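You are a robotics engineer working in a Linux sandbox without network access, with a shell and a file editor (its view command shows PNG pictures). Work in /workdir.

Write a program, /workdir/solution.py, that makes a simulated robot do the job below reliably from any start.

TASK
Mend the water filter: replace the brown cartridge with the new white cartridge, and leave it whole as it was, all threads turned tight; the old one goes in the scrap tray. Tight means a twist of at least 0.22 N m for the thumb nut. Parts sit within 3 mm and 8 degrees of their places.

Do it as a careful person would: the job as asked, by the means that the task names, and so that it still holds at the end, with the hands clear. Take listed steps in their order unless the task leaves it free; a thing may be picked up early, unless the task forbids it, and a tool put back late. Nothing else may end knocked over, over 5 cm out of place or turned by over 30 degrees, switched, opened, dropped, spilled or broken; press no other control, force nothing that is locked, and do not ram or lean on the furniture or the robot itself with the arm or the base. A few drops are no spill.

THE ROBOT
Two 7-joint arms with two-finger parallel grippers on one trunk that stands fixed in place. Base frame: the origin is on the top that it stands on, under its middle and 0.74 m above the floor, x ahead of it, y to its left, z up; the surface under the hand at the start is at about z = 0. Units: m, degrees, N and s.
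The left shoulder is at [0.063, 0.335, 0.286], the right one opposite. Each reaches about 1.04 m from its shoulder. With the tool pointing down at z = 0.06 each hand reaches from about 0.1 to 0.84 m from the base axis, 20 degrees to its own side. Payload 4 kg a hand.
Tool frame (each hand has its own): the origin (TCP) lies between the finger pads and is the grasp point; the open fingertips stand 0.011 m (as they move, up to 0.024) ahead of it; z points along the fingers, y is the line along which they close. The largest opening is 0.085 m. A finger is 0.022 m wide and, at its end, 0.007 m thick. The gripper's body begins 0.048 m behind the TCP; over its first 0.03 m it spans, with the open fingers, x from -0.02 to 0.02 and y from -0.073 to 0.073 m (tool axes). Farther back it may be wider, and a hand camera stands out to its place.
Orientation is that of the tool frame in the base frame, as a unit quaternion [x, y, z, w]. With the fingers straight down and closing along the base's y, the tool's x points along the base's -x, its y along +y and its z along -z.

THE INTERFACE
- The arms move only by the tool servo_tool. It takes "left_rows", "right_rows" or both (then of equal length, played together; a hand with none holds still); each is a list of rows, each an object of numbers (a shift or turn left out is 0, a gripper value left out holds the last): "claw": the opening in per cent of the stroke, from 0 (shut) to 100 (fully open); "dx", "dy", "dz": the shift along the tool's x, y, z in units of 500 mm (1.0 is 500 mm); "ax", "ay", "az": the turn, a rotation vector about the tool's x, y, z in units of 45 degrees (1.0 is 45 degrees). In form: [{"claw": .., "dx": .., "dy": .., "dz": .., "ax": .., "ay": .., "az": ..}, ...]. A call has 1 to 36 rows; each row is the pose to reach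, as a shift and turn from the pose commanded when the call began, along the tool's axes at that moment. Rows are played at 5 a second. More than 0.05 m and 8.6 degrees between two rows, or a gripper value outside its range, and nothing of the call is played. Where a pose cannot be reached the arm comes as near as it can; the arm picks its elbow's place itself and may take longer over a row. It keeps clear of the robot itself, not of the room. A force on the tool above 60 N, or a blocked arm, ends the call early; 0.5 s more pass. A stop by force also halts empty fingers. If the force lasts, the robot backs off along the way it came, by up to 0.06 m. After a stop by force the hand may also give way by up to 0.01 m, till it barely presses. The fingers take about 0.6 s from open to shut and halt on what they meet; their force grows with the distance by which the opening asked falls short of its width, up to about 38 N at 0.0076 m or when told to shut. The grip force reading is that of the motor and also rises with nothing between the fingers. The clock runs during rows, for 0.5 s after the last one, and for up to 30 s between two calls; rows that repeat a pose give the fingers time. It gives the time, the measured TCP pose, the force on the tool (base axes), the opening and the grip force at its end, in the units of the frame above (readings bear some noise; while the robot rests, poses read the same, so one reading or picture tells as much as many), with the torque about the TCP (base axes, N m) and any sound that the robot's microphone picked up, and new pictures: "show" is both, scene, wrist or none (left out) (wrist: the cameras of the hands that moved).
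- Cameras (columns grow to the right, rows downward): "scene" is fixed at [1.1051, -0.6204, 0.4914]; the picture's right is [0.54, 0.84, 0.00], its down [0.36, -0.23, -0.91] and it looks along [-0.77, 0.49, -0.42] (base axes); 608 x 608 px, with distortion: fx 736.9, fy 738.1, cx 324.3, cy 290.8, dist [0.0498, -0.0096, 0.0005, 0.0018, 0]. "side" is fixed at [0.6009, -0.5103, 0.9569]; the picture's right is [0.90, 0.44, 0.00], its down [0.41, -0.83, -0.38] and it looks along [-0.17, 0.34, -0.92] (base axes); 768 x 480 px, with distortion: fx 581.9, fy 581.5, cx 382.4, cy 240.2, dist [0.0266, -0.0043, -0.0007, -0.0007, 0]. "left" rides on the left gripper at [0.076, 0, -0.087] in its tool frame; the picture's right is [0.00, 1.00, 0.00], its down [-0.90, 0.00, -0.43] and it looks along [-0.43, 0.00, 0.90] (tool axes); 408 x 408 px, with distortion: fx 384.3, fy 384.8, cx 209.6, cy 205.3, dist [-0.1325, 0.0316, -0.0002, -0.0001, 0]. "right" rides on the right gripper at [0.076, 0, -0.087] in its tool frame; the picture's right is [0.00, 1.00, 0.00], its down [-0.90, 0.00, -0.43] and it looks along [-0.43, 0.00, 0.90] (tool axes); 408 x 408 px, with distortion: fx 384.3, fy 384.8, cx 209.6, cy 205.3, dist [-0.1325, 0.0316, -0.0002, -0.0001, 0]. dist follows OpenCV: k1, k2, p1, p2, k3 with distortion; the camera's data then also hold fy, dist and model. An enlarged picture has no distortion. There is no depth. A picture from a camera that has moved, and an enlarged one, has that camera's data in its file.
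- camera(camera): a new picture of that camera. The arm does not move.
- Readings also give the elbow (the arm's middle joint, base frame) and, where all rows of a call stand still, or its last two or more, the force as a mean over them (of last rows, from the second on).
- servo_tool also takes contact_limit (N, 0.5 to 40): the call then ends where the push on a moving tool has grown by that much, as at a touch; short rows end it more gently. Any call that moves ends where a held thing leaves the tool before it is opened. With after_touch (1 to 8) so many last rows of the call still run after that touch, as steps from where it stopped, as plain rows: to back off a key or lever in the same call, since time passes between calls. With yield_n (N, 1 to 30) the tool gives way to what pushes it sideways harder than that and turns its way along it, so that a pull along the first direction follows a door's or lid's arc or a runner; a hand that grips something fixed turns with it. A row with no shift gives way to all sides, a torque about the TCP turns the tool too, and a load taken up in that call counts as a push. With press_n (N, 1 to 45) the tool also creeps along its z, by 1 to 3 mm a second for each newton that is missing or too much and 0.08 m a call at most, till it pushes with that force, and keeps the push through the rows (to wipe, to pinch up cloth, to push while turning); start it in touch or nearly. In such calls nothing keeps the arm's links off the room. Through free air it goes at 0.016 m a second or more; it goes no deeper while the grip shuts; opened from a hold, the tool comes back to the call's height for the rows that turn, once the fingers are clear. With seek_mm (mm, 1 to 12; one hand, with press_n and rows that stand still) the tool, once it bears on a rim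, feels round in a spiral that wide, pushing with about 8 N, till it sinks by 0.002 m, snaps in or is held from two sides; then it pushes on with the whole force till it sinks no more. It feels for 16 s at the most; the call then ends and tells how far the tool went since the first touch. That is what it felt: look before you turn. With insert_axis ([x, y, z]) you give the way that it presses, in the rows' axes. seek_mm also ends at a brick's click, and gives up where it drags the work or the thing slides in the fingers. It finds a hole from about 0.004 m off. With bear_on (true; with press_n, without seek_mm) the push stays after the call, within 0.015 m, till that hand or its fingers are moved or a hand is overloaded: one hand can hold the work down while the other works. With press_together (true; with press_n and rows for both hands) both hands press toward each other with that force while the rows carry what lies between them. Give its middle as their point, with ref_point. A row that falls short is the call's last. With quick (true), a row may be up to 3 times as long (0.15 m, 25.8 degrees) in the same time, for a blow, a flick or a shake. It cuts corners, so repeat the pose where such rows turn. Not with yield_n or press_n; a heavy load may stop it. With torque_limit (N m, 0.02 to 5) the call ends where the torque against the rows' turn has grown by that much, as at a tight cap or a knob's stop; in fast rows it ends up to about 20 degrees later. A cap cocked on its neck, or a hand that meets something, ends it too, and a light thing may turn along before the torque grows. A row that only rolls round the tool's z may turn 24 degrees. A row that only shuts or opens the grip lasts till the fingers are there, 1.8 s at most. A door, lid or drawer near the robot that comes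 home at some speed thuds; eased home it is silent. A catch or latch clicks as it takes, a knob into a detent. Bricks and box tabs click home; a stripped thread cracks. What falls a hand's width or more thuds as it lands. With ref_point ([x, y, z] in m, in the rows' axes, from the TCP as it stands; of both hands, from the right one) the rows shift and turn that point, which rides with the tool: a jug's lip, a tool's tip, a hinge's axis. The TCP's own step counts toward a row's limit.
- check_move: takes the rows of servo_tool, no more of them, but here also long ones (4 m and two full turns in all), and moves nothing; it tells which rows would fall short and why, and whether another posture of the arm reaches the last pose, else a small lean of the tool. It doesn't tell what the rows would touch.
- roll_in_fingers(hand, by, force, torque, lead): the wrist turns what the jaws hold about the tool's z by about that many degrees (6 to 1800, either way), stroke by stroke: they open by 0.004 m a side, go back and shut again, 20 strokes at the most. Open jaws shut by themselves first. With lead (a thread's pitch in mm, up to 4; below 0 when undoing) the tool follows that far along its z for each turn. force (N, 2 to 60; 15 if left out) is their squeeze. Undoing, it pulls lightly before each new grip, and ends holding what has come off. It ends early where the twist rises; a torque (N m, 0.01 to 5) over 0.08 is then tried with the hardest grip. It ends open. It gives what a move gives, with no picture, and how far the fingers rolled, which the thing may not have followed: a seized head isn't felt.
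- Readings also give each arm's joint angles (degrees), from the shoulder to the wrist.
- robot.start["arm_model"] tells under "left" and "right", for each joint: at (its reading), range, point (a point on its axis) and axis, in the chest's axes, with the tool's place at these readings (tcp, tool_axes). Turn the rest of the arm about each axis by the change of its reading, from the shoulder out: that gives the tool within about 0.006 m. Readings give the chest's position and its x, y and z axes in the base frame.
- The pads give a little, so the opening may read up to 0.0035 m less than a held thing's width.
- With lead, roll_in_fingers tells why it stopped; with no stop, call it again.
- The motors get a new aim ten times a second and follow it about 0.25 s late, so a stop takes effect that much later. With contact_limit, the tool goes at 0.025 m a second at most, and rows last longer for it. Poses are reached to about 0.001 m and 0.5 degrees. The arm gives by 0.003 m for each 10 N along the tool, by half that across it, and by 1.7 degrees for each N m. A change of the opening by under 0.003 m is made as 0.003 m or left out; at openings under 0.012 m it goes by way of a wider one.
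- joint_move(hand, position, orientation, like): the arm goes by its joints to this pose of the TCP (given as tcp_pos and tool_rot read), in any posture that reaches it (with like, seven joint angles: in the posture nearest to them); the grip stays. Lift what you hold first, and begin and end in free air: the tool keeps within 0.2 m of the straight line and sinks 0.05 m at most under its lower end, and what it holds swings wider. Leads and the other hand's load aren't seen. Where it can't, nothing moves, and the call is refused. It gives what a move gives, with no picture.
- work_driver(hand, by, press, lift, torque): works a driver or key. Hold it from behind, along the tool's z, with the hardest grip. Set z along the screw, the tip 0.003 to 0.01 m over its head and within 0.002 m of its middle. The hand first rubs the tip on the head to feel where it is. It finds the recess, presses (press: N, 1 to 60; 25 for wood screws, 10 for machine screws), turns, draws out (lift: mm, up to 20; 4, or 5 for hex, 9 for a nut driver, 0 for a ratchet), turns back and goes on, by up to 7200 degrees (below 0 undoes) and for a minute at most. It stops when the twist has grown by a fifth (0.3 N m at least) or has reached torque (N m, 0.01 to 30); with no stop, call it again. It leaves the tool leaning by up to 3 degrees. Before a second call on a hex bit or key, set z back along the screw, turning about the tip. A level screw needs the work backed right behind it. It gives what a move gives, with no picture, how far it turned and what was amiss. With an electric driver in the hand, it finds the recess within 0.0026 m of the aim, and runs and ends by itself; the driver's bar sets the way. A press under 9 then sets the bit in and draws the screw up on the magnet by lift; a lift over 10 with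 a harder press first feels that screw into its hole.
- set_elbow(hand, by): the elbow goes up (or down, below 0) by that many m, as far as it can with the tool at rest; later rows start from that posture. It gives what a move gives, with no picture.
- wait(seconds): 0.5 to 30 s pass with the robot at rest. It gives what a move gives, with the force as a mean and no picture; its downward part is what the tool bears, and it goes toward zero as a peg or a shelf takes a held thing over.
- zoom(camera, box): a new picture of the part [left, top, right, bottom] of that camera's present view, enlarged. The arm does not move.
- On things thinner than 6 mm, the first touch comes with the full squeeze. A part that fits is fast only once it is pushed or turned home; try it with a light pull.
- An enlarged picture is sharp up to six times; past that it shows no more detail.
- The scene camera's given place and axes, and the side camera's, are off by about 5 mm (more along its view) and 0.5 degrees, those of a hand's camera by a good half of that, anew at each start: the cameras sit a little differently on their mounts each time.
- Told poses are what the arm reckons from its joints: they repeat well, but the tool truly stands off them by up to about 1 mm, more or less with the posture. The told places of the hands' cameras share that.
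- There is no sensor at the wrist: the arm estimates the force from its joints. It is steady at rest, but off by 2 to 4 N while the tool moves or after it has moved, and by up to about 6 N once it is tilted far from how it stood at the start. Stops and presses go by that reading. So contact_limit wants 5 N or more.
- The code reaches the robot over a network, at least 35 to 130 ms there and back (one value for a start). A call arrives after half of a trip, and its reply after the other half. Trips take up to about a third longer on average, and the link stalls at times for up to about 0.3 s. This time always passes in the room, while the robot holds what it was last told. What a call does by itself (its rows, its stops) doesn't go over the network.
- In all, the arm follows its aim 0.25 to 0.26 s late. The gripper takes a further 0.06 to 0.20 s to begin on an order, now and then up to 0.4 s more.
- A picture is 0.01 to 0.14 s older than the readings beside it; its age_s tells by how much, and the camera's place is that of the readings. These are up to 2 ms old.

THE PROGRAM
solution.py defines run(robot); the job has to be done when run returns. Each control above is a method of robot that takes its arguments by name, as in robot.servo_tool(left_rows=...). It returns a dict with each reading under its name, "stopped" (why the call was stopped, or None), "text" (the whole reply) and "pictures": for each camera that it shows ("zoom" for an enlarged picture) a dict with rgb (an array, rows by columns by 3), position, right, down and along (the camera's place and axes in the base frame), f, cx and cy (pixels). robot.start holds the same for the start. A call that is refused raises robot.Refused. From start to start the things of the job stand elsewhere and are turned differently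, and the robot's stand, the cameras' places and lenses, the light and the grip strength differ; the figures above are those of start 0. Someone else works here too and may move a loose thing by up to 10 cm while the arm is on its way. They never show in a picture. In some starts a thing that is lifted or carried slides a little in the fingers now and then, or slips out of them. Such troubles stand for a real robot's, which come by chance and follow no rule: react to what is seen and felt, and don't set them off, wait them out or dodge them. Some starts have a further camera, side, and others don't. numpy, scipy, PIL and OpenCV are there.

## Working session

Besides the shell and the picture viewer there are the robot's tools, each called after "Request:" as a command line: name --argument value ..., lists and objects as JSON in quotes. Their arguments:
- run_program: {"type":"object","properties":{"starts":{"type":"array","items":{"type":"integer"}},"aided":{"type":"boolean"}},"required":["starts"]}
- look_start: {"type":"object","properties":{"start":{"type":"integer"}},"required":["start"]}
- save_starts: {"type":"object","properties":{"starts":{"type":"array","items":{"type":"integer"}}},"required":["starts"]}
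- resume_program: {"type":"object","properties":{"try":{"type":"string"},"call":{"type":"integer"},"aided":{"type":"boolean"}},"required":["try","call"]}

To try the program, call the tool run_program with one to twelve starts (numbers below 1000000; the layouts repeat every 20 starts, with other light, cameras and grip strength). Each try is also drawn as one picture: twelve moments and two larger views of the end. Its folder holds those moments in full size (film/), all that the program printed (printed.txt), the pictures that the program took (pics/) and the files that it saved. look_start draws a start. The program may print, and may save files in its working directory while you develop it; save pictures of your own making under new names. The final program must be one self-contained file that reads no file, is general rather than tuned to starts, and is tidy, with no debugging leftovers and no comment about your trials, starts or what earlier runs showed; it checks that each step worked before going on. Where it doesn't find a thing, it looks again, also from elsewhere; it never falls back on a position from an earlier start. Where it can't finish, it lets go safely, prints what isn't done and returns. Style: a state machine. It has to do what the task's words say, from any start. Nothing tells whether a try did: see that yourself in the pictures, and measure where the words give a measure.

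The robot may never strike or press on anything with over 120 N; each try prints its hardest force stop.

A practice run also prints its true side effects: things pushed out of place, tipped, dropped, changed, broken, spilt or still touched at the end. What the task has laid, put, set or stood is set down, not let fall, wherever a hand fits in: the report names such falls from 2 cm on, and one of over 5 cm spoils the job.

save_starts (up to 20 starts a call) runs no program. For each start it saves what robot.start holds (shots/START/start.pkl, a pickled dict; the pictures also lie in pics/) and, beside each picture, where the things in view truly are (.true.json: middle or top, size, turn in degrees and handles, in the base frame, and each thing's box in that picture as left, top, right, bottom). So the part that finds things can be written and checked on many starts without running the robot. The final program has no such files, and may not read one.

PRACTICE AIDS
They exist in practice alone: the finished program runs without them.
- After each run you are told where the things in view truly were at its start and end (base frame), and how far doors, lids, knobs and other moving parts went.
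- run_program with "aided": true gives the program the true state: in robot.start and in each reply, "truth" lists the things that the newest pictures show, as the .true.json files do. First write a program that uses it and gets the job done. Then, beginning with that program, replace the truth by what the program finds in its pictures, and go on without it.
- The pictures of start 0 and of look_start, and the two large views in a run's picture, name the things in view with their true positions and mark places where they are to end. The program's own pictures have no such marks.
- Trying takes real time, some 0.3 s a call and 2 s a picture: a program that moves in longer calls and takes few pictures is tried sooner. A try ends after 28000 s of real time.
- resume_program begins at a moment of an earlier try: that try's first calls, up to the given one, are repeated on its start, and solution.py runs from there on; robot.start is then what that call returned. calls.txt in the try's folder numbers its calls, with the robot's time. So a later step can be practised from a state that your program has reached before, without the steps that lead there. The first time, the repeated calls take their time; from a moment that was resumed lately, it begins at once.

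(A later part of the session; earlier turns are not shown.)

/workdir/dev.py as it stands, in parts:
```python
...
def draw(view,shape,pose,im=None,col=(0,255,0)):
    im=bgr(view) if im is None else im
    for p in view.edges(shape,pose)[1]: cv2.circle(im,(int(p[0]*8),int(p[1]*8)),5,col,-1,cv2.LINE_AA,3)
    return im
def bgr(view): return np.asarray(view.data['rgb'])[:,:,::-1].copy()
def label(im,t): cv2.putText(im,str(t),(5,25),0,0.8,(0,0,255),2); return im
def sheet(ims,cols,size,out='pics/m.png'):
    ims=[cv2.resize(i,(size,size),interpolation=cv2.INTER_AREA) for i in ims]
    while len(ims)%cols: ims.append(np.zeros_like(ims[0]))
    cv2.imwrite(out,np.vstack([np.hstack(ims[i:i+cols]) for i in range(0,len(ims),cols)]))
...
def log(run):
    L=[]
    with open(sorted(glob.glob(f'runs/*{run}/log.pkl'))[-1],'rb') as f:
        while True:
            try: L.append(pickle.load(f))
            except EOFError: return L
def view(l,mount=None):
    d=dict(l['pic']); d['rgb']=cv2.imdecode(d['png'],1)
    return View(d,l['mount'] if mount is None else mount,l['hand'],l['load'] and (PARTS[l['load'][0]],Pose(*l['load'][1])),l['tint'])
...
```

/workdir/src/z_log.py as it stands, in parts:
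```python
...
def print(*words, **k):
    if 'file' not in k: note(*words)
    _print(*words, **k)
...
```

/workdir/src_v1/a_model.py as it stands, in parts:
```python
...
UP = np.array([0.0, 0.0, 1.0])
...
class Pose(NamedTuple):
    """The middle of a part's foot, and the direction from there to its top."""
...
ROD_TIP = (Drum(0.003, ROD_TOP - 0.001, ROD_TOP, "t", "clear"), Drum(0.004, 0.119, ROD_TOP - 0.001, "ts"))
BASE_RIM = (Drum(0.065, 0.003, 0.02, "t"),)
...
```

Request:
run_program --starts '[120,124,131,135]' --aided true

```text
start 120: the program ran to its end; ended at 926 s after 575 calls; force stops 0; side effects: none; picture: runs/014_start120/film.png
truly, at the start (base frame, m): filter base middle [0.447, -0.211, 0.065], turned -30.0 degrees; white cartridge middle [0.685, -0.202, 0.019], turned -5.0 degrees; sealing collar middle [0.447, -0.219, 0.105], turned -30.0 degrees; filter housing middle [0.447, -0.219, 0.07], turned -30.0 degrees; thumb nut middle [0.447, -0.219, 0.127], turned -30.0 degrees; brown cartridge middle [0.447, -0.219, 0.06], turned -30.0 degrees; scrap top [0.217, -0.089, 0.004], turned 4.0 degrees; filter leaflet middle [0.461, 0.108, 0.133], turned 2.0 degrees
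truly, at the end (base frame, m): filter base middle [0.45, -0.21, 0.065], turned -31.0 degrees; white cartridge middle [0.451, -0.216, 0.06], turned -140.0 degrees; sealing collar middle [0.451, -0.217, 0.105], turned -29.0 degrees; filter housing middle [0.449, -0.217, 0.07], turned -32.0 degrees; thumb nut middle [0.45, -0.217, 0.127], turned 12.0 degrees; brown cartridge middle [0.22, -0.086, 0.042], turned 11.0 degrees; scrap top [0.217, -0.089, 0.004], turned 4.0 degrees; filter leaflet middle [0.461, 0.108, 0.133], turned 2.0 degrees; teal shorts middle [0.474, 0.322, 0.031], its own corners (two of the hem, then the upper outer ends) [[0.441, 0.269, 0.001], [0.541, 0.23, 0.001], [0.543, 0.406, 0.001], [0.412, 0.349, 0.002]], the middle of its top edge [0.389, 0.407, 0.001], 20% lying open; scrap tray middle [0.217, -0.089, 0.015], turned 4.0 degrees; small blue board middle [0.733, -0.084, 0.005], turned -8.0 degrees
Setback in DISCARD: nothing bore the brown cartridge
Setback in FIT: the filter is not where it was
Done: the new cartridge is in, the nut is tight and the old cartridge stands in the scrap tray.

start 124: the program ran to its end; ended at 816 s after 506 calls; force stops 0; side effects: none; picture: runs/014_start124/film.png
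truly, at the start (base frame, m): filter base middle [0.445, -0.122, 0.065], turned -17.0 degrees; white cartridge middle [0.73, -0.152, 0.048], turned -139.0 degrees; sealing collar middle [0.447, -0.128, 0.105], turned -17.0 degrees; filter housing middle [0.447, -0.128, 0.07], turned -17.0 degrees; thumb nut middle [0.447, -0.128, 0.127], turned -17.0 degrees; brown cartridge middle [0.447, -0.128, 0.06], turned -17.0 degrees; scrap top [0.198, -0.145, 0.004], turned -1.0 degrees; filter leaflet middle [0.43, 0.115, 0.133], turned 0.0 degrees; scrap tray middle [0.198, -0.145, 0.015], turned -1.0 degrees; teal shorts middle [0.424, 0.322, 0.031], its own corners (two of the hem, then the upper outer ends) [[0.391, 0.269, 0.001], [0.491, 0.23, 0.001], [0.493, 0.406, 0.001], [0.362, 0.349, 0.002]], the middle of its top edge [0.339, 0.407, 0.001], 20% lying open
truly, at the end (base frame, m): filter base middle [0.444, -0.122, 0.065], turned -18.0 degrees; white cartridge middle [0.445, -0.13, 0.06], turned -127.0 degrees; sealing collar middle [0.445, -0.129, 0.105], turned -18.0 degrees; filter housing middle [0.445, -0.129, 0.07], turned -19.0 degrees; thumb nut middle [0.445, -0.129, 0.127], turned 31.0 degrees; brown cartridge middle [0.203, -0.145, 0.042], turned -53.0 degrees; scrap top [0.198, -0.145, 0.004], turned -1.0 degrees; filter leaflet middle [0.43, 0.115, 0.133], turned 0.0 degrees; small blue board middle [0.674, -0.116, 0.005], turned 10.0 degrees; scrap tray middle [0.198, -0.145, 0.015], turned -1.0 degrees; teal shorts middle [0.424, 0.322, 0.031], its own corners (two of the hem, then the upper outer ends) [[0.391, 0.269, 0.001], [0.491, 0.23, 0.001], [0.493, 0.406, 0.001], [0.362, 0.349, 0.002]], the middle of its top edge [0.339, 0.407,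 0.001], 20% lying open; drip hose middle [0.73, 0.025, 0.003]
Setback in FETCH: the fingers missed the thumb nut
Setback in FETCH: the thumb nut is not where it was
Done: the new cartridge is in, the nut is tight and the old cartridge stands in the scrap tray.

start 131: the program ran to its end; ended at 939 s after 692 calls; force stops 0; side effects: none; picture: runs/014_start131/film.png
truly, at the start (base frame, m): filter base middle [0.505, -0.195, 0.065], turned 58.0 degrees; white cartridge middle [0.748, -0.139, 0.048], turned 128.0 degrees; sealing collar middle [0.512, -0.195, 0.105], turned 58.0 degrees; filter housing middle [0.512, -0.195, 0.07], turned 58.0 degrees; thumb nut middle [0.512, -0.195, 0.127], turned 58.0 degrees; brown cartridge middle [0.512, -0.195, 0.06], turned 58.0 degrees; scrap top [0.23, -0.09, 0.004], turned -9.0 degrees; filter leaflet middle [0.474, 0.104, 0.133], turned -2.0 degrees; small blue board middle [0.746, -0.088, 0.005], turned -3.0 degrees; drip hose middle [0.78, 0.025, 0.003]; drip hose middle [0.78, 0.078, 0.003]; teal shorts middle [0.474, 0.322, 0.031], its own corners (two of the hem, then the upper outer ends) [[0.441, 0.269, 0.001], [0.541, 0.23, 0.001], [0.543, 0.406, 0.001], [0.412, 0.349, 0.002]], the middle of its top edge [0.389, 0.407, 0.001], 20% lying open; hose connector middle [0.874, 0.042, 0.007], turned 89.0 degrees; hose connector middle [0.874, 0.008, 0.007], turned -89.0 degrees; hose connector middle [0.874, 0.061, 0.007], turned -89.0 degrees
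truly, at the end (base frame, m): filter base middle [0.505, -0.195, 0.065], turned 58.0 degrees; white cartridge middle [0.513, -0.196, 0.06], turned 128.0 degrees; sealing collar middle [0.513, -0.194, 0.105], turned 58.0 degrees; filter housing middle [0.331, -0.23, 0.029], turned 110.0 degrees; thumb nut middle [0.668, -0.22, 0.01], turned 116.0 degrees; brown cartridge middle [0.241, -0.092, 0.042], turned 93.0 degrees; scrap top [0.227, -0.088, 0.004], turned -9.0 degrees; scrap tray middle [0.227, -0.088, 0.015], turned -9.0 degrees; filter leaflet middle [0.474, 0.104, 0.133], turned -2.0 degrees; teal shorts middle [0.474, 0.322, 0.031], its own corners (two of the hem, then the upper outer ends) [[0.441, 0.269, 0.001], [0.541, 0.23, 0.001], [0.543, 0.406, 0.001], [0.412, 0.349, 0.002]], the middle of its top edge [0.389, 0.407, 0.001], 20% lying open
Setback in UNSCREW: the thumb nut is still fast
Setback in UNSCREW: the thumb nut is still fast
Setback in FIT: stopped in row 4 (right hand): the held thing left the tool; the commanded pose is now the measured one
Not done.

start 135: the program ran to its end; ended at 623 s after 435 calls; force stops 0; side effects: wf knob is still touched; picture: runs/014_start135/film.png
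truly, at the start (base frame, m): filter base middle [0.499, -0.142, 0.065], turned -1.0 degrees; white cartridge middle [0.703, -0.158, 0.048], turned -71.0 degrees; sealing collar middle [0.502, -0.148, 0.105], turned -1.0 degrees; filter housing middle [0.502, -0.148, 0.07], turned -1.0 degrees; thumb nut middle [0.502, -0.148, 0.127], turned -1.0 degrees; brown cartridge middle [0.502, -0.148, 0.06], turned -1.0 degrees; scrap top [0.232, -0.094, 0.004], turned -3.0 degrees; filter leaflet middle [0.48, 0.115, 0.133], turned 0.0 degrees; scrap tray middle [0.232, -0.094, 0.015], turned -3.0 degrees; teal shorts middle [0.474, 0.322, 0.031], its own corners (two of the hem, then the upper outer ends) [[0.441, 0.269, 0.001], [0.541, 0.23, 0.001], [0.543, 0.406, 0.001], [0.412, 0.349, 0.002]], the middle of its top edge [0.389, 0.407, 0.001], 20% lying open
truly, at the end (base frame, m): filter base middle [0.499, -0.142, 0.065], turned -1.0 degrees; white cartridge middle [0.503, -0.147, 0.06], turned -63.0 degrees; sealing collar middle [0.503, -0.148, 0.105], turned 3.0 degrees; filter housing middle [0.503, -0.147, 0.07], turned -1.0 degrees; thumb nut middle [0.478, -0.155, 0.155], turned -53.0 degrees; brown cartridge middle [0.247, -0.091, 0.042], turned 29.0 degrees; scrap top [0.232, -0.094, 0.004], turned -3.0 degrees; filter leaflet middle [0.48, 0.115, 0.133], turned 0.0 degrees; small blue board middle [0.723, -0.131, 0.005], turned -10.0 degrees; scrap tray middle [0.232, -0.094, 0.015], turned -3.0 degrees; drip hose middle [0.78, 0.025, 0.003]; teal shorts middle [0.474, 0.322, 0.031], its own corners (two of the hem, then the upper outer ends) [[0.441, 0.269, 0.001], [0.541, 0.23, 0.001], [0.543, 0.406, 0.001], [0.412, 0.349, 0.002]], the middle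 of its top edge [0.389, 0.407, 0.001], 20% lying open; drip hose middle [0.78, 0.078, 0.003]
Setback in FIT: the filter is not where it was
Setback in FIT: the filter is not where it was
Setback in FIT: the filter is not where it was
Setback in FIT: the filter is not where it was
Setback in FIT: the filter is not where it was
Setback in FIT: the filter is not where it was
Setback in FIT: the filter is not where it was
Not done.
```

```bash
cd /workdir && cut -c1-230 runs/014_start120/notes.txt | head -130
```

```text
[0] MAKE_ROOM call 0 #0
[11] SURVEY call 3 #0
search filter [ 0.442 -0.221  0.063] 0.70 1.00 None #5
search filter [ 0.448 -0.221  0.064] 0.52 0.97 None #8
search filter [ 0.442 -0.22   0.064] 0.71 1.00 0.72 #11
[34] CALIBRATE call 22 #11
filter 4 [ 442.7 -220.8   -2.5] 0.57 1.00 #12
mount [ 446.1 -217.8   -0.1] [-1.5 -3.2 -5.6] [-0.12 -0.08 -0.01] 0.75 #16
[67] FIND call 34 #16
search white cartridge [ 0.684 -0.201  0.022] 0.95 1.00 0.95 #18
[70] UNSCREW call 37 #18
filter 4 [ 445.7 -217.6   -0.4] 0.68 1.00 #19
pull 5.6 6.7 #19
pull 6.8 7.1 #19
pull 3.7 7.5 #19
hold thumb nut [-0.1  1.2 28.5] slant -0.1 was [ 0.  0. 28.] -0.0 0.99 #20
[240] PARK call 131 #20
option -1.13 [ 0.568 -0.107  0.028] yaw 24 z [-0. -0. -1.] #20
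hold thumb nut [-0.2  1.3 28.6] slant 0.1 was [-0.1  1.2 28.5] -0.1 0.98 #22
touch [ 0.8 -0.2  0.1] #22
[252] TAKE_OFF call 141 #22
filter 3 [ 446.2 -217.2   -0.3] 0.65 1.00 #23
hold housing [ 0.3  0.3 85.2] slant 0.1 was [ 0.8 -0.  86. ] -0.1 0.92 #24
[273] PARK call 156 #24
option -1.09 [ 0.588 -0.287  0.085] yaw 5 z [ 0.   -0.01 -1.  ] #24
hold housing [ 0.5  0.5 85. ] slant -0.0 was [ 0.3  0.3 85.2] 0.1 0.97 #26
touch [-0.3  0.9  0.8] #26
[285] TAKE_OFF call 166 #26
filter 2 [ 446.6 -217.    -0.3] 0.73 1.00 #27
hold sealing collar [-0.5  1.2 24.7] slant -0.4 was [ 0.6 -0.  25.3] -0.4 1.00 #28
[304] PARK call 181 #28
option -1.02 [ 0.368 -0.075  0.025] yaw 40 z [-0.01 -0.   -1.  ] #28
hold sealing collar [-0.4  1.2 24.6] slant -0.5 was [-0.5  1.2 24.7] -0.4 1.00 #30
touch [-1.7 -0.9  0.9] #30
[316] TAKE_OFF call 191 #30
filter 1 [ 446.1 -217.3   -0. ] 0.71 1.00 #31
hold brown cartridge [-3.2  1.4 70.1] slant 1.3 was [-0.5 -0.  69.7] 0.1 0.99 #32
[335] DISCARD call 204 #32
option -1.19 [ 0.204 -0.09   0.074] yaw 59 z [ 0.01  0.02 -1.  ] #32
hold brown cartridge [-0.4  1.4 69. ] slant -0.1 was [-3.2  1.4 70.1] 1.3 1.00 #34
Setback in DISCARD: nothing bore the brown cartridge #34
[342] RECOVER call 212 #34
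[345] DISCARD call 213 #34
option -1.24 [ 0.219 -0.087  0.073] yaw 57 z [-0.  0. -1.] #34
hold brown cartridge [-0.5  1.4 69.1] slant -0.0 was [-0.4  1.4 69. ] -0.1 1.00 #36
touch [-0.2  0.2  0.2] #36
[356] FETCH call 221 #36
option 1.31 [ 0.684 -0.172  0.034] yaw 80 z [ 0.11 -0.51 -0.85] #36
loose white cartridge [ 684.  -200.4   18.7] [0.08 1.   0.  ] 0.91 1.00 #37
hold white cartridge [-53.6   1.3  46.4] slant 60.2 was [-52.    0.   45.8] 60.0 0.97 #38
[376] PARK call 236 #38
option -0.72 [ 0.466 -0.063  0.07 ] yaw 2 z [ 0.87  0.04 -0.5 ] #38
hold white cartridge [-53.4   1.3  46.5] slant 60.1 was [-53.6   1.3  46.4] 60.2 0.99 #40
touch [1.3 1.  0.3] #40
[391] FETCH call 246 #40
option 0.0 [ 0.48  -0.064  0.07 ] yaw 32 z [ 0.  0. -1.] #40
loose white cartridge [481.4 -58.9  37.8] [0. 0. 1.] 0.99 1.00 #41
hold white cartridge [-1.3  1.7 69.5] slant -0.1 was [-0.4  0.  70. ] -0.3 0.97 #42
[408] FIT call 260 #42
filter 0 [ 444.3 -217.4   -2.3] 0.61 1.00 #43
tip [ 2.   0.5 -0. ] 0.95 #44
hold white cartridge [-1.3  1.7 69.6] slant -0.2 was [-1.3  1.7 69.5] -0.1 0.98 #45
hold white cartridge [-1.3  1.7 69.6] slant -0.2 was [-1.3  1.7 69.6] -0.2 0.98 #46
seat white cartridge [ -0.3  -0.4 107.3] [-0.8 -0.5  2. ] stopped in row 7 (right hand): the force on the tool changed by as much as was asked; the commanded pose now lies on the row's line, as far along as the tool got #46
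seek time: 429.0
left_tcp_pos: [0.4504, 0.2993, 0.4199]
left_tool_rot: [0.0, 1.0, 0.0, 0.0]
left_contact_force: [0.5, 0.2, -0.5]
left_mean force: [0.47, 0.21, -0.5]
left_torque: [-0.1, 0.01, 0.03]
left_grip_width: 0.0852
left_grasp_force: 0.0
left_joint angles: [-0.8, 11.0, -6.7, 73.5, 1.3, 95.5, 174.4]
 #46
hold white cartridge [-1.5  1.5 69.6] slant -0.1 was [-1.3  1.7 69.6] -0.2 0.91 #47
seat white cartridge [ 0.5 -2.2  0.3] [-2.2  0.1  1.6] stopped in row 7 (right hand): the force on the tool changed by as much as was asked; the commanded pose now lies on the row's line, as far along as the tool got #47
on rod white cartridge [ 0.5  0.7 -0.1] 0.97 0.92 #48
[438] FETCH call 280 #48
option 0.0 [ 0.368 -0.076  0.026] yaw 40 z [ 0.  0. -1.] #48
loose sealing collar [365.  -75.    6.9] [0. 0. 1.] 0.99 1.00 #49
hold sealing collar [-0.8  1.2 25.2] slant -0.1 was [ 0.3  0.  25.4] -0.1 1.00 #50
[455] FIT call 294 #50
filter 1 [ 446.6 -216.2   -0.2] 0.55 1.00 #51
tip [-0.4 -0.7 -0. ] 0.99 #52
hold sealing collar [-0.8  1.2 25.3] slant -0.1 was [-0.8  1.2 25.2] -0.1 0.99 #53
hold sealing collar [-0.8  1.2 25.2] slant -0.1 was [-0.8  1.2 25.3] -0.1 0.99 #54
seat sealing collar [ 0.2  0.6 31.5] [-2.3  0.7  1.4] stopped in row 7 (right hand): the force on the tool changed by as much as was asked; the commanded pose now lies on the row's line, as far along as the tool got #54
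   stopped: stopped in row 5 (right hand): it sank and bears again, or is held from two sides; the commanded pose is now t #54
seek time: 474.4
left_tcp_pos: [0.4504, 0.2993, 0.4199]
left_tool_rot: [0.0, 1.0, 0.0, 0.0]
left_contact_force: [0.5, 0.1, -0.8]
left_mean force: [0.47, 0.16, -0.74]
left_torque: [-0.11, 0.02, 0.05]
left_grip_width: 0.0852
left_grasp_force: 0.0
left_joint angles: [-0.8, 11.0, -6.7, 73.5, 1.3, 95.5, 174.4 #54
hold sealing collar [-0.7  1.3 25.1] slant -0.4 was [-0.8  1.2 25.2] -0.1 0.98 #55
seat sealing collar [-0.8 -2.9 19.3] [-2.8  1.9  1.3] stopped in row 2 (right hand): the force on the tool changed by as much as was asked; the commanded pose now lies on the row's line, as far along as the tool got #55
   stopped: stopped in row 5 (right hand): it sank and bears again, or is held from two sides; the commanded pose is now t #55
seek time: 479.4
left_tcp_pos: [0.4504, 0.2993, 0.4199]
left_tool_rot: [0.0, 1.0, 0.0, 0.0]
left_contact_force: [0.4, 0.1, -0.7]
left_mean force: [0.45, 0.17, -0.74]
left_torque: [-0.12, 0.01, 0.05]
left_grip_width: 0.0852
left_grasp_force: 0.1
left_joint angles: [-0.8, 11.0, -6.7, 73.5, 1.3, 95.5, 174.4 #55
hold sealing collar [-0.8  1.2 25.1] slant -0.1 was [-0.7  1.3 25.1] -0.4 0.93 #56
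seat sealing collar [-0.  -3.4 -0.1] [-1.5  2.2  0.9] stopped in row 4 (right hand): the force on the tool changed by as much as was asked; the commanded pose now lies on the row's line, as far along as the tool got #56
on rod sealing collar [-0.3 -0.8 -0.7] 0.98 1.00 #57
[485] FETCH call 316 #57
option 0.0 [ 0.588 -0.288  0.086] yaw 5 z [ 0.  0. -1.] #57
loose housing [ 586.9 -284.2   46.7] [0. 0. 1.] 0.86 1.00 #58
hold housing [-0.1  1.7 84.8] slant -0.0 was [-0.  -0.  85.8] -0.2 0.99 #59
[504] FIT call 330 #59
filter 2 [ 446.1 -217.7   -1.3] 0.42 1.00 #60
tip [ 1.4  0.4 -0. ] 0.99 #62
hold housing [-0.   2.2 84.8] slant -0.0 was [-0.1  1.7 84.8] -0.0 0.95 #63
hold housing [-0.3  1.9 84.9] slant 0.1 was [-0.   2.2 84.8] -0.0 0.94 #64
seat housing [ 0.2  1.1 17. ] [-0.9  0.5 -1.2] stopped in row 6 (right hand): the force on the tool changed by as much as was asked; the commanded pose now lies on the row's line, as far along as the tool got #64
   stopped: stopped in row 5 (right hand): it sank and bears again, or is held from two sides; the commanded pose is now t #64
seek time: 526.2
left_tcp_pos: [0.4504, 0.2992, 0.4199]
left_tool_rot: [0.0, 1.0, 0.0, 0.0]
left_contact_force: [0.5, 0.1, -0.7]
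left_mean force: [0.47, 0.11, -0.8]
left_torque: [-0.11, 0.02, 0.04]
left_grip_width: 0.0852
```

View /workdir/runs/014_start120/film.png

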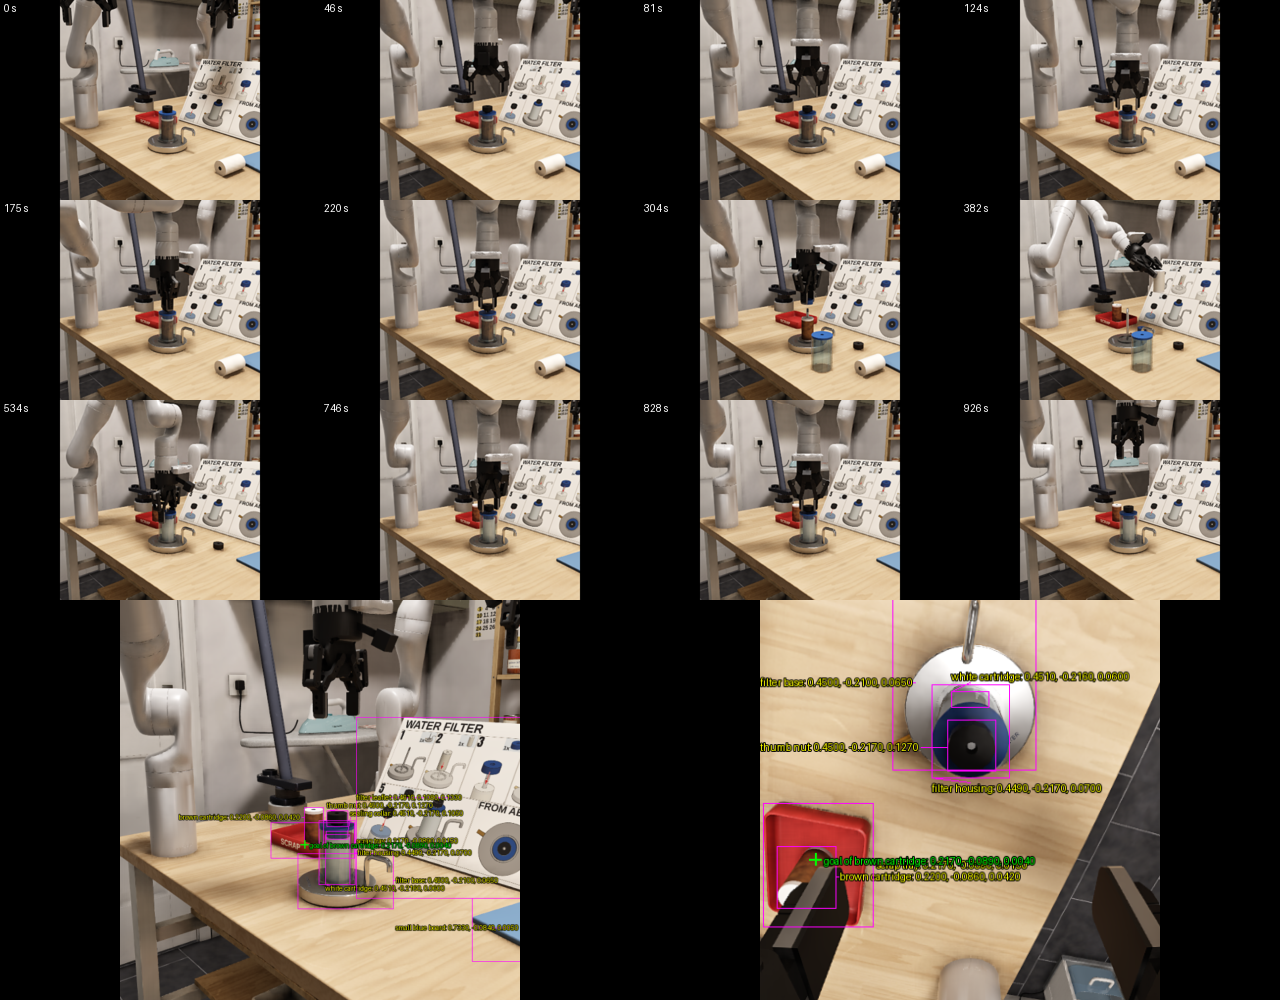

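```bash
cd /workdir && f() { grep -v -E "^(left_|right_|seek time| #|option|touch|chest)" runs/$1/notes.txt | sed -e 's/stopped in row \([0-9]*\) (right hand): the force on the tool changed.*got/STOP\1/' -e 's/stopped in row . (right hand)://' | cut -c1-150; }; declare -f f > f.sh; f 014_start120 | sed -n '/^\[504\]/,$p'; echo; f 014_start124 | grep -E "^(mount|hold|seat|tip|pull|start|torque|tighten|Setback|loose|on rod|search|filter)"
```

```text
[504] FIT call 330 #59
filter 2 [ 446.1 -217.7   -1.3] 0.42 1.00 #60
tip [ 1.4  0.4 -0. ] 0.99 #62
hold housing [-0.   2.2 84.8] slant -0.0 was [-0.1  1.7 84.8] -0.0 0.95 #63
hold housing [-0.3  1.9 84.9] slant 0.1 was [-0.   2.2 84.8] -0.0 0.94 #64
seat housing [ 0.2  1.1 17. ] [-0.9  0.5 -1.2] STOP6 #64
   stopped:  it sank and bears again, or is held from two sides; the commanded pose is now t #64
hold housing [-0.5  1.9 84.9] slant 0.2 was [-0.3  1.9 84.9] 0.1 0.90 #65
seat housing [-1.1 -2.3  5. ] [-1.   0.5  0.1] STOP4 #65
   stopped:  it sank and bears again, or is held from two sides; the commanded pose is now t #65
hold housing [-2.   1.8 84.6] slant 1.5 was [-0.5  1.9 84.9] 0.2 0.90 #66
seat housing [-2.  -2.7  0.2] [-1.6  1.1  0.6] STOP4 #66
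on rod housing [-1.2  0.  -0. ] 0.99 1.00 #67
[541] FETCH call 355 #67
loose thumb nut [ 568.2 -105.5    9. ] [0. 0. 1.] 0.96 1.00 #68
hold thumb nut [-2.   1.2 28.2] slant 0.4 was [-0.5  0.  27.7] 0.3 0.99 #69
[558] FIT call 369 #69
filter 3 [ 445.  -216.7   -0.6] 0.48 1.00 #70
Setback in FIT: the filter is not where it was #71
[562] RECOVER call 374 #71
[564] SURVEY call 375 #71
search filter [ 0.444 -0.218  0.067] 0.65 1.00 None #76
search filter [ 0.447 -0.218  0.066] 0.71 1.00 0.66 #79
[582] FIT call 389 #79
filter 3 [ 444.8 -216.7   -0.7] 0.52 1.00 #80
tip [ 1.4  0.  -0. ] 0.97 #81
hold thumb nut [-2.   1.2 28.2] slant 0.4 was [-2.   1.2 28.2] 0.4 0.98 #82
hold thumb nut [-1.8  1.3 27.9] slant 0.2 was [-2.   1.2 28.2] 0.4 0.99 #83
seat thumb nut [0.  0.9 3.8] [-1.3  0.1  1.9] STOP7 #83
   stopped:  it sank and bears again, or is held from two sides; the commanded pose is now t #83
hold thumb nut [-1.7  1.3 27.8] slant 0.4 was [-1.8  1.3 27.9] 0.2 0.99 #84
seat thumb nut [-0.3 -3.1 -1.1] [-1.2 -0.4  1.6] STOP3 #84
[606] START_NUT call 403 #84
start 100 [ 0.4454 -0.2189  0.1514] [ 1.2 -0.2 -0.1] None #84
start -200 [ 0.4496 -0.2184  0.1514] [ 4.9  3.  -0.2] None #84
pull 6.2 8.0 #84
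[624] SCREW_DOWN call 410 #84
filter 4 [ 450.2 -218.4   -0.5] 0.60 1.00 #85
pull 6.9 8.0 #85
pull 5.9 7.6 #85
   stopped:  the torque grew by the amount asked; the commanded pose is now the measured one #85
torque stop 2 7.2  the torque grew by the amount asked; the commanded pose is now the measured one #85
[661] TIGHTEN call 433 #85
tighten None time: 666.6
[670] SCREW_DOWN call 436 #85
filter 4 [ 449.4 -215.9   -0.2] 0.60 1.00 #86
   stopped:  the torque grew by the amount asked; the commanded pose is now the measured one #86
torque stop 0 0.0  the torque grew by the amount asked; the commanded pose is now the measured one #86
[682] TIGHTEN call 444 #86
tighten None time: 687.4
[690] SCREW_DOWN call 447 #86
filter 4 [ 449.  -215.8   -0.1] 0.58 1.00 #87
   stopped:  the torque grew by the amount asked; the commanded pose is now the measured one #87
torque stop 0 0.0  the torque grew by the amount asked; the commanded pose is now the measured one #87
[704] TIGHTEN call 455 #87
tighten None time: 709.3
[712] SCREW_DOWN call 458 #87
filter 4 [ 449.1 -216.    -0.3] 0.61 1.00 #88
pull 6.4 0.0 #88
   stopped:  the torque grew by the amount asked; the commanded pose is now the measured one #88
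torque stop 1 0.0  the torque grew by the amount asked; the commanded pose is now the measured one #88
[741] TIGHTEN call 476 #88
tighten None time: 746.3
[750] SCREW_DOWN call 479 #88
filter 4 [ 449.3 -215.9   -0.2] 0.54 1.00 #89
   stopped:  the torque grew by the amount asked; the commanded pose is now the measured one #89
torque stop 0 0.0  the torque grew by the amount asked; the commanded pose is now the measured one #89
[767] TIGHTEN call 489 #89
tighten None time: 772.3
[775] SCREW_DOWN call 492 #89
filter 4 [ 449.3 -215.8   -0. ] 0.54 1.00 #90
pull 7.0 0.0 #90
pull 7.2 0.0 #90
pull 4.6 0.0 #90
pull 7.0 0.0 #90
   stopped: stopped in row 10 (right hand): the torque grew by the amount asked; the commanded pose is now the measured on #90
torque stop 5 0.0 stopped in row 10 (right hand): the torque grew by the amount asked; the commanded pose is now the measured one #90
[846] TIGHTEN call 532 #90
tighten None time: 851.7
[855] SCREW_DOWN call 535 #90
filter 4 [ 449.4 -216.     0.5] 0.51 1.00 #91
pull 6.8 0.0 #91
pull 4.6 0.0 #91
pull 6.7 0.0 #91
   stopped:  the torque grew by the amount asked; the commanded pose is now the measured one #91
torque stop 3 0.0  the torque grew by the amount asked; the commanded pose is now the measured one #91
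[907] TIGHTEN call 567 #91
   stopped: the twist at the wrist rose to the torque asked for #91
tighten the twist at the wrist rose to the torque asked for time: 919.5
[922] INSPECT call 570 #91
filter 4 [ 448.6 -215.9   -0.5] 0.57 1.00 #92
on rod thumb nut [ 0.7 -0.1 -0.5] 0.92 1.00 #93
Done: the new cartridge is in, the nut is tight and the old cartridge stands in the scrap tray. #93

search filter [ 0.443 -0.126  0.07 ] 0.77 1.00 0.63 #5
filter 4 [ 443.2 -127.5    1.1] 0.51 1.00 #6
mount [ 446.4 -128.9    0.1] [ 2.2 -2.7  4.7] [0.02 0.04 0.03] 0.76 #10
search white cartridge [ 0.732 -0.152  0.043] 0.91 1.00 0.91 #12
filter 4 [ 446.5 -128.7   -0.2] 0.66 1.00 #13
pull 7.0 6.7 #13
pull 7.6 7.1 #13
pull 1.6 7.5 #13
hold thumb nut [ 1.6 -0.6 27.4] slant -0.3 was [ 0.  0. 28.] -0.0 0.99 #14
hold thumb nut [ 1.5 -0.6 27.6] slant -0.2 was [ 1.6 -0.6 27.4] -0.3 0.98 #16
filter 3 [ 446.5 -128.6    0.3] 0.74 1.00 #17
hold housing [ 0.2 -0.3 85.6] slant 0.7 was [-0.2  0.  86.1] 0.1 0.96 #18
hold housing [ 1.1 -0.3 85.6] slant 0.2 was [ 0.2 -0.3 85.6] 0.7 0.97 #20
filter 2 [ 446.2 -128.7    0.2] 0.80 1.00 #21
hold sealing collar [ 1.  -0.5 25.1] slant -0.0 was [-0.8  0.  25.5] 0.2 1.00 #22
hold sealing collar [ 1.1 -0.6 25. ] slant -0.1 was [ 1.  -0.5 25.1] -0.0 0.99 #24
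filter 1 [ 446.5 -128.8    0.5] 0.76 1.00 #25
hold brown cartridge [-0.2 -0.6 70.5] slant 1.0 was [ 0.5 -0.  70.2] -0.2 0.99 #26
hold brown cartridge [ 2.6 -0.7 69.4] slant -0.3 was [-0.2 -0.6 70.5] 1.0 0.99 #28
loose white cartridge [ 729.8 -153.    47.6] [0. 0. 1.] 0.99 1.00 #29
hold white cartridge [ 1.2 -0.3 69.9] slant 0.0 was [-0.3  0.  69.6] 0.0 0.99 #30
filter 0 [ 445.9 -129.4   -1.2] 0.50 1.00 #31
tip [ 1.   0.2 -0. ] 0.92 #32
hold white cartridge [ 1.1 -0.4 70. ] slant 0.0 was [ 1.2 -0.3 69.9] 0.0 0.99 #33
hold white cartridge [ 1.2 -0.4 70. ] slant -0.1 was [ 1.1 -0.4 70. ] 0.0 0.99 #34
seat white cartridge [ 0.1  0.2 94.8] [-0.7 -0.2  1.9] STOP2 #34
hold white cartridge [ 1.3 -0.3 69.9] slant -0.2 was [ 1.2 -0.4 70. ] -0.1 0.92 #35
seat white cartridge [ 0.7 -0.2 -0.3] [-0.2  0.1  1. ] STOP9 #35
on rod white cartridge [-0.3 -0.9  0.1] 0.89 0.92 #36
loose sealing collar [ 478.3 -296.6    6.7] [0. 0. 1.] 0.99 1.00 #37
hold sealing collar [ 1.6 -0.5 26.4] slant -0.1 was [ 0.9  0.  26.2] -0.2 0.99 #38
filter 1 [ 446.1 -129.9   -0.5] 0.61 0.99 #39
tip [ 0.6  0.9 -0. ] 0.93 #40
hold sealing collar [ 1.5 -0.5 26.6] slant -0.1 was [ 1.6 -0.5 26.4] -0.1 1.00 #41
hold sealing collar [ 1.6 -0.5 26.5] slant -0.2 was [ 1.5 -0.5 26.6] -0.1 1.00 #42
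seat sealing collar [ 0.3  0.3 18.7] [-1.   0.6  1.3] STOP2 #42
hold sealing collar [ 2.  -0.6 26. ] slant -0.4 was [ 1.6 -0.5 26.5] -0.2 0.92 #43
seat sealing collar [ 1.3  1.6 -0.2] [-0.9 -0.6  1.9] STOP4 #43
on rod sealing collar [-0.3  0.3 -1.2] 0.98 1.00 #44
loose housing [ 353.4 -260.8   46.5] [0. 0. 1.] 0.86 1.00 #45
hold housing [ 1.2 -0.3 84.7] slant 0.3 was [-0.2 -0.  85.6] 0.1 0.96 #46
filter 2 [ 446.5 -128.7   -1.4] 0.62 1.00 #47
tip [ 0.1 -0.5 -0. ] 0.95 #48
hold housing [ 1.4 -0.1 84.7] slant 0.2 was [ 1.2 -0.3 84.7] 0.3 0.95 #49
hold housing [ 1.3 -0.3 84.6] slant 0.3 was [ 1.4 -0.1 84.7] 0.2 0.96 #50
seat housing [ 0.6 -0.   4.8] [-0.4  0.6  0.7] STOP3 #50
hold housing [-0.8 -0.1 84.3] slant 2.0 was [ 1.3 -0.3 84.6] 0.3 0.92 #51
seat housing [-0.9  0.1  3.9] [-0.6  0.1  0.2] STOP4 #51
hold housing [-0.2 -0.1 83.9] slant 1.5 was [-0.8 -0.1 84.3] 2.0 0.95 #52
seat housing [-1.8  0.4 -0.1] [-0.3 -0.2  1.4] STOP3 #52
on rod housing [-2.3  0.1 -0.4] 0.97 1.00 #53
loose thumb nut [ 557.7 -241.4    8.9] [0. 0. 1.] 0.95 1.00 #54
Setback in FETCH: the fingers missed the thumb nut #54
loose thumb nut [ 552.7 -235.5   13.5] [0. 0. 1.] 0.05 0.48 #55
Setback in FETCH: the thumb nut is not where it was #56
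search thumb nut [ 0.522 -0.304  0.011] 0.89 1.00 0.89 #58
loose thumb nut [ 520.2 -306.2    8.9] [0. 0. 1.] 0.94 1.00 #59
hold thumb nut [ 0.7 -0.5 29.2] slant -0.1 was [-0.5  0.  28.5] 0.0 0.99 #60
filter 3 [ 444.  -129.6   -1.1] 0.54 1.00 #61
tip [ 1.5  0.3 -0. ] 0.90 #62
hold thumb nut [ 0.6 -0.6 29.3] slant -0.2 was [ 0.7 -0.5 29.2] -0.1 0.97 #63
hold thumb nut [ 1.  -0.6 29.1] slant -0.3 was [ 0.6 -0.6 29.3] -0.2 0.97 #64
seat thumb nut [ 0.3  0.8 -1.5] [-0.6 -0.9  1.1] STOP11 #64
start 100 [ 0.446  -0.1292  0.1522] [-3.3 -0.4  2.1] None #64
start -200 [ 0.4461 -0.1293  0.1516] [ 3.3 -0.4 -3.4] None #64
pull 6.3 8.0 #64
filter 4 [ 444.2 -129.9   -1.6] 0.51 1.00 #65
torque stop 0 8.0  the torque grew by the amount asked; the commanded pose is now the measured one #65
tighten None time: 586.5
filter 4 [ 444.2 -130.1   -1.1] 0.48 1.00 #66
torque stop 0 0.0  the torque grew by the amount asked; the commanded pose is now the measured one #67
tighten None time: 612.5
filter 4 [ 444.4 -129.9   -1. ] 0.48 1.00 #68
pull 6.4 0.0 #69
pull 6.3 0.0 #69
pull 6.3 0.0 #69
pull 6.6 0.0 #69
torque stop 8 0.0  the torque grew by the amount asked; the commanded pose is now the measured one #69
tighten None time: 721.0
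filter 4 [ 444.3 -129.6    0.1] 0.47 1.00 #70
pull 6.1 0.0 #71
pull 6.1 0.0 #71
pull 5.7 0.0 #71
pull 5.6 0.0 #71
torque stop 5 0.0 stopped in row 10 (right hand): the torque grew by the amount asked; the commanded pose is now the measured one #71
tighten the twist at the wrist rose to the torque asked for time: 807.6
filter 4 [ 444.1 -130.2   -0.5] 0.65 1.00 #72
on rod thumb nut [ 0.3  0.  -0.9] 0.89 1.00 #73
```

```bash
cd /workdir && . ./f.sh; f 014_start131 | grep -E "^(mount|hold|seat|tip|pull|start|torque|tighten|Setback|loose|on rod|search|\[)" | cut -c1-110 | head -120
```

```text
[0] MAKE_ROOM call 0 #0
[10] SURVEY call 3 #0
search filter [ 0.51  -0.195  0.065] 0.66 1.00 None #5
search filter [ 0.516 -0.193  0.066] 0.74 1.00 0.69 #8
[26] CALIBRATE call 17 #8
mount [ 511.1 -195.6   -0. ] [2.2 0.3 0.1] [ 0.08 -0.07 -0.05] 0.76 #13
[60] FIND call 29 #13
search white cartridge [ 0.751 -0.137  0.042] 0.88 1.00 0.95 #15
[64] UNSCREW call 32 #15
pull 1.5 6.7 #16
Setback in UNSCREW: the thumb nut is still fast #16
[201] RECOVER call 112 #16
[205] UNSCREW call 114 #16
pull 2.7 6.7 #17
Setback in UNSCREW: the thumb nut is still fast #17
[228] RECOVER call 128 #17
[230] UNSCREW call 130 #17
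pull 1.9 6.7 #18
hold thumb nut [ 0.6 -0.4 27.4] slant -0.1 was [ 0.  0. 28.] -0.0 0.98 #19
[256] PARK call 148 #19
hold thumb nut [ 0.6 -0.5 27.4] slant -0.0 was [ 0.6 -0.4 27.4] -0.1 0.97 #21
[270] TAKE_OFF call 158 #21
hold housing [ 1.7 -0.3 85.4] slant -0.2 was [-0.5  0.  85.9] 0.1 0.93 #23
[291] PARK call 173 #23
hold housing [ 1.4 -0.5 85.6] slant -0.1 was [ 1.7 -0.3 85.4] -0.2 0.94 #25
[303] TAKE_OFF call 183 #25
hold sealing collar [ 2.1 -0.4 24.5] slant -0.3 was [-0.3  0.  24.7] 0.1 1.00 #27
[320] PARK call 196 #27
hold sealing collar [ 2.1 -0.4 24.5] slant -0.2 was [ 2.1 -0.4 24.5] -0.3 1.00 #29
[333] TAKE_OFF call 206 #29
hold brown cartridge [-0.5 -0.3 70.3] slant 1.2 was [-0.2  0.  69.8] 0.2 1.00 #31
[354] DISCARD call 220 #31
hold brown cartridge [ 1.8 -0.3 69.5] slant -0.0 was [-0.5 -0.3 70.3] 1.2 1.00 #33
[367] FETCH call 230 #33
loose white cartridge [ 747.9 -138.5   48.5] [0. 0. 1.] 1.00 1.00 #34
hold white cartridge [-19.6  -0.3  67.3] slant 20.0 was [-20.9  -0.   67.3] 20.2 1.00 #35
[387] PARK call 245 #35
hold white cartridge [-19.7  -0.4  67.2] slant 20.1 was [-19.6  -0.3  67.3] 20.0 0.99 #37
[402] FETCH call 255 #37
loose white cartridge [ 622.6 -314.    38.1] [0. 0. 1.] 0.99 1.00 #38
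hold white cartridge [ 1.7 -0.6 69.2] slant -0.4 was [-0.1 -0.  69.3] -0.2 0.99 #39
[416] FIT call 268 #39
tip [ 1.1  0.2 -0. ] 0.98 #41
hold white cartridge [ 1.7 -0.6 69.2] slant -0.4 was [ 1.7 -0.6 69.2] -0.4 0.99 #42
hold white cartridge [ 1.8 -0.6 69.2] slant -0.4 was [ 1.7 -0.6 69.2] -0.4 1.00 #43
seat white cartridge [ -0.2   0.3 107.6] [ 0.1 -0.7  0.9] STOP7 #43
hold white cartridge [ 1.6 -0.6 69.1] slant -0.2 was [ 1.8 -0.6 69.2] -0.4 1.00 #44
seat white cartridge [ 1.4 -0.1 95.7] [-0.3 -0.8  2. ] STOP2 #44
hold white cartridge [ 0.9 -0.5 69.2] slant 0.4 was [ 1.6 -0.6 69.1] -0.2 0.92 #45
seat white cartridge [ 2.2 -0.2  0.5] [ 0.5 -0.1  1.5] STOP7 #45
on rod white cartridge [ 1.  -0.8  0.4] 0.96 0.92 #46
[453] FETCH call 291 #46
loose sealing collar [ 378.3 -109.1    7. ] [0. 0. 1.] 0.99 1.00 #47
hold sealing collar [ 1.5 -0.4 25.6] slant -0.3 was [-0.1 -0.  26. ] -0.1 1.00 #48
[468] FIT call 303 #48
tip [-0.5  0.9 -0. ] 0.96 #50
hold sealing collar [ 1.4 -0.4 25.7] slant -0.3 was [ 1.5 -0.4 25.6] -0.3 0.99 #51
hold sealing collar [ 1.4 -0.4 25.7] slant -0.5 was [ 1.4 -0.4 25.7] -0.3 0.99 #52
seat sealing collar [ 0.6  0.1 19.5] [-0.1  0.3  1. ] STOP2 #52
hold sealing collar [ 1.8 -0.4 25.3] slant -1.5 was [ 1.4 -0.4 25.7] -0.5 0.90 #53
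seat sealing collar [2.4 1.6 0.5] [ 0.3  0.2 -0.2] STOP4 #53
on rod sealing collar [ 0.3  0.5 -0.6] 0.98 1.00 #54
[495] FETCH call 323 #54
loose housing [ 354.6 -220.6   47.7] [0. 0. 1.] 0.90 1.00 #55
hold housing [ 1.8 -0.2 85.4] slant 0.4 was [-0.3  0.  86. ] 0.6 0.94 #56
[512] FIT call 337 #56
Setback in FIT:  the held thing left the tool; the commanded pose is now the measured one #56
[514] RECOVER call 338 #56
[516] FIND call 339 #56
search housing [ 0.432 -0.134  0.03 ] 0.79 1.00 0.89 #58
[517] FETCH call 342 #58
loose housing [ 430.2 -132.8   29.4] [0.21 0.98 0.  ] 0.94 1.00 #59
hold housing [-46.   -0.5  10.9] slant 90.1 was [-46.9   0.   10.8] 90.2 0.97 #60
[536] PARK call 354 #60
hold housing [-46.   -0.6  11.4] slant 89.9 was [-46.   -0.5  10.9] 90.1 0.93 #62
[551] FETCH call 364 #62
loose housing [ 364.2 -263.6   29.6] [0.97 0.24 0.  ] 0.94 1.00 #63
hold housing [-45.5  -0.7   8.5] slant 89.7 was [-46.8  -0.    7.7] 89.9 0.96 #64
[565] PARK call 376 #64
hold housing [-45.5  -0.6   8.6] slant 89.7 was [-45.5  -0.7   8.5] 89.7 0.95 #66
[577] FETCH call 386 #66
loose housing [372.8 -99.8  29.4] [0.82 0.57 0.  ] 0.91 1.00 #67
hold housing [-46.2  -0.3  10.6] slant 90.1 was [-47.2  -0.   10.1] 90.4 0.97 #68
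[594] PARK call 401 #68
hold housing [-46.5  -0.5  11.2] slant 89.9 was [-46.2  -0.3  10.6] 90.1 0.94 #70
[604] FETCH call 409 #70
loose housing [ 331.5 -232.    29.4] [0.94 0.35 0.  ] 0.95 1.00 #71
hold housing [-45.2  -0.4   7.9] slant 89.2 was [-46.7   0.    6.9] 89.5 0.95 #72
[619] PARK call 422 #72
hold housing [-45.2  -0.4   7.5] slant 89.4 was [-45.2  -0.4   7.9] 89.2 0.94 #74
[629] FETCH call 430 #74
loose housing [ 326.4 -219.2   29.5] [0.94 0.35 0.  ] 0.90 1.00 #75
hold housing [-45.9  -0.4   7.8] slant 89.6 was [-47.5   0.    7. ] 89.9 0.96 #76
[640] PARK call 439 #76
hold housing [-45.9  -0.5   7.6] slant 89.7 was [-45.9  -0.4   7.8] 89.6 0.95 #78
[649] FETCH call 447 #78
loose housing [ 326.8 -216.9   29.4] [0.92 0.39 0.  ] 0.94 1.00 #79
hold housing [-46.   -0.7   7.9] slant 89.9 was [-47.6   0.    7.4] 90.1 0.96 #80
[663] PARK call 459 #80
hold housing [-46.1  -0.8   8. ] slant 89.9 was [-46.   -0.7   7.9] 89.9 0.96 #82
[673] FETCH call 467 #82
loose housing [ 330.7 -229.4   29.4] [0.93 0.36 0.  ] 0.93 1.00 #83
hold housing [-46.2  -0.4   7.7] slant 89.8 was [-47.7  -0.    7. ] 90.1 0.97 #84
[685] PARK call 477 #84
hold housing [-46.2  -0.5   7.5] slant 89.9 was [-46.2  -0.4   7.7] 89.8 0.96 #86
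[694] FETCH call 485 #86
loose housing [ 327.1 -216.9   29.5] [0.92 0.39 0.  ] 0.94 1.00 #87
hold housing [-45.5  -0.4   7.5] slant 89.8 was [-47.6  -0.    6.8] 90.1 0.96 #88
[709] PARK call 498 #88
hold housing [-45.5  -0.5   7.4] slant 89.9 was [-45.5  -0.4   7.5] 89.8 0.96 #90
[719] FETCH call 506 #90
loose housing [ 328.5 -222.3   29.5] [0.94 0.35 0.  ] 0.94 1.00 #91
hold housing [-46.3  -0.6   8.6] slant 89.9 was [-47.9  -0.    7.7] 90.2 0.96 #92
[734] PARK call 519 #92
hold housing [-46.3  -0.6   8.4] slant 89.9 was [-46.3  -0.6   8.6] 89.9 0.97 #94
[745] FETCH call 527 #94
loose housing [ 325.8 -214.8   29.6] [0.92 0.39 0.  ] 0.94 1.00 #95
hold housing [-46.4  -0.5   7.5] slant 90.0 was [-47.7  -0.    6.6] 90.2 0.97 #96
[759] PARK call 539 #96
hold housing [-46.4  -0.5   7.4] slant 90.1 was [-46.4  -0.5   7.5] 90.0 0.97 #98
```

```bash
cd /workdir && python3 - <<'E'
from dev import *
L=log('014_start120')
ims=[]
site=np.array([0.4463,-0.2169,0])
for i in (43,44,45,46,51,52,53,55):
    l=L[i]; v=view(l); im=bgr(v)
    draw(v,ROD_TIP+BASE_RIM,Pose(site,UP),im)
    ims.append(label(im,i)); print(i,l['tag'],l['hand'][0]*1000,Rotation.from_matrix(l['hand'][1]).as_euler('xyz',degrees=True), l['pic']['f'],l['pic']['cx'],l['pic']['cy'],im.shape)
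sheet(ims,4,400)
E
```

```text
43 fit/sight_rod/look [ 415.21 -222.57  214.98] [-179.31    0.15   16.26] 1817.1 190.0 517.8 (408, 408, 3)
44 hooked/fit/check_hold [ 415.21 -222.57  214.98] [-179.3     0.15   16.26] 604.9 196.4 109.1 (408, 408, 3)
45 fit/lower_on_rod/check_hold [ 447.14 -213.31  198.74] [-179.32    0.2    16.26] 604.9 196.4 109.1 (408, 408, 3)
46 fit/lower_on_rod/check_hold [ 446.66 -214.97   91.8 ] [-179.69   -0.81   16.22] 604.9 196.4 109.1 (408, 408, 3)
51 fit/sight_rod/look [ 415.12 -222.29  170.94] [-179.78   -0.17   16.39] 1412.1 194.9 329.4 (408, 408, 3)
52 hooked/fit/check_hold [ 415.11 -222.29  170.94] [-179.78   -0.17   16.39] 823.6 193.9 33.4 (408, 408, 3)
53 fit/lower_on_rod/check_hold [ 447.16 -212.27  154.54] [-179.64    0.58   16.37] 823.6 193.9 33.4 (408, 408, 3)
55 fit/lower_on_rod/check_hold [ 446.77 -216.31  123.02] [-179.72    0.19   16.13] 821.3 194.0 32.8 (408, 408, 3)
```

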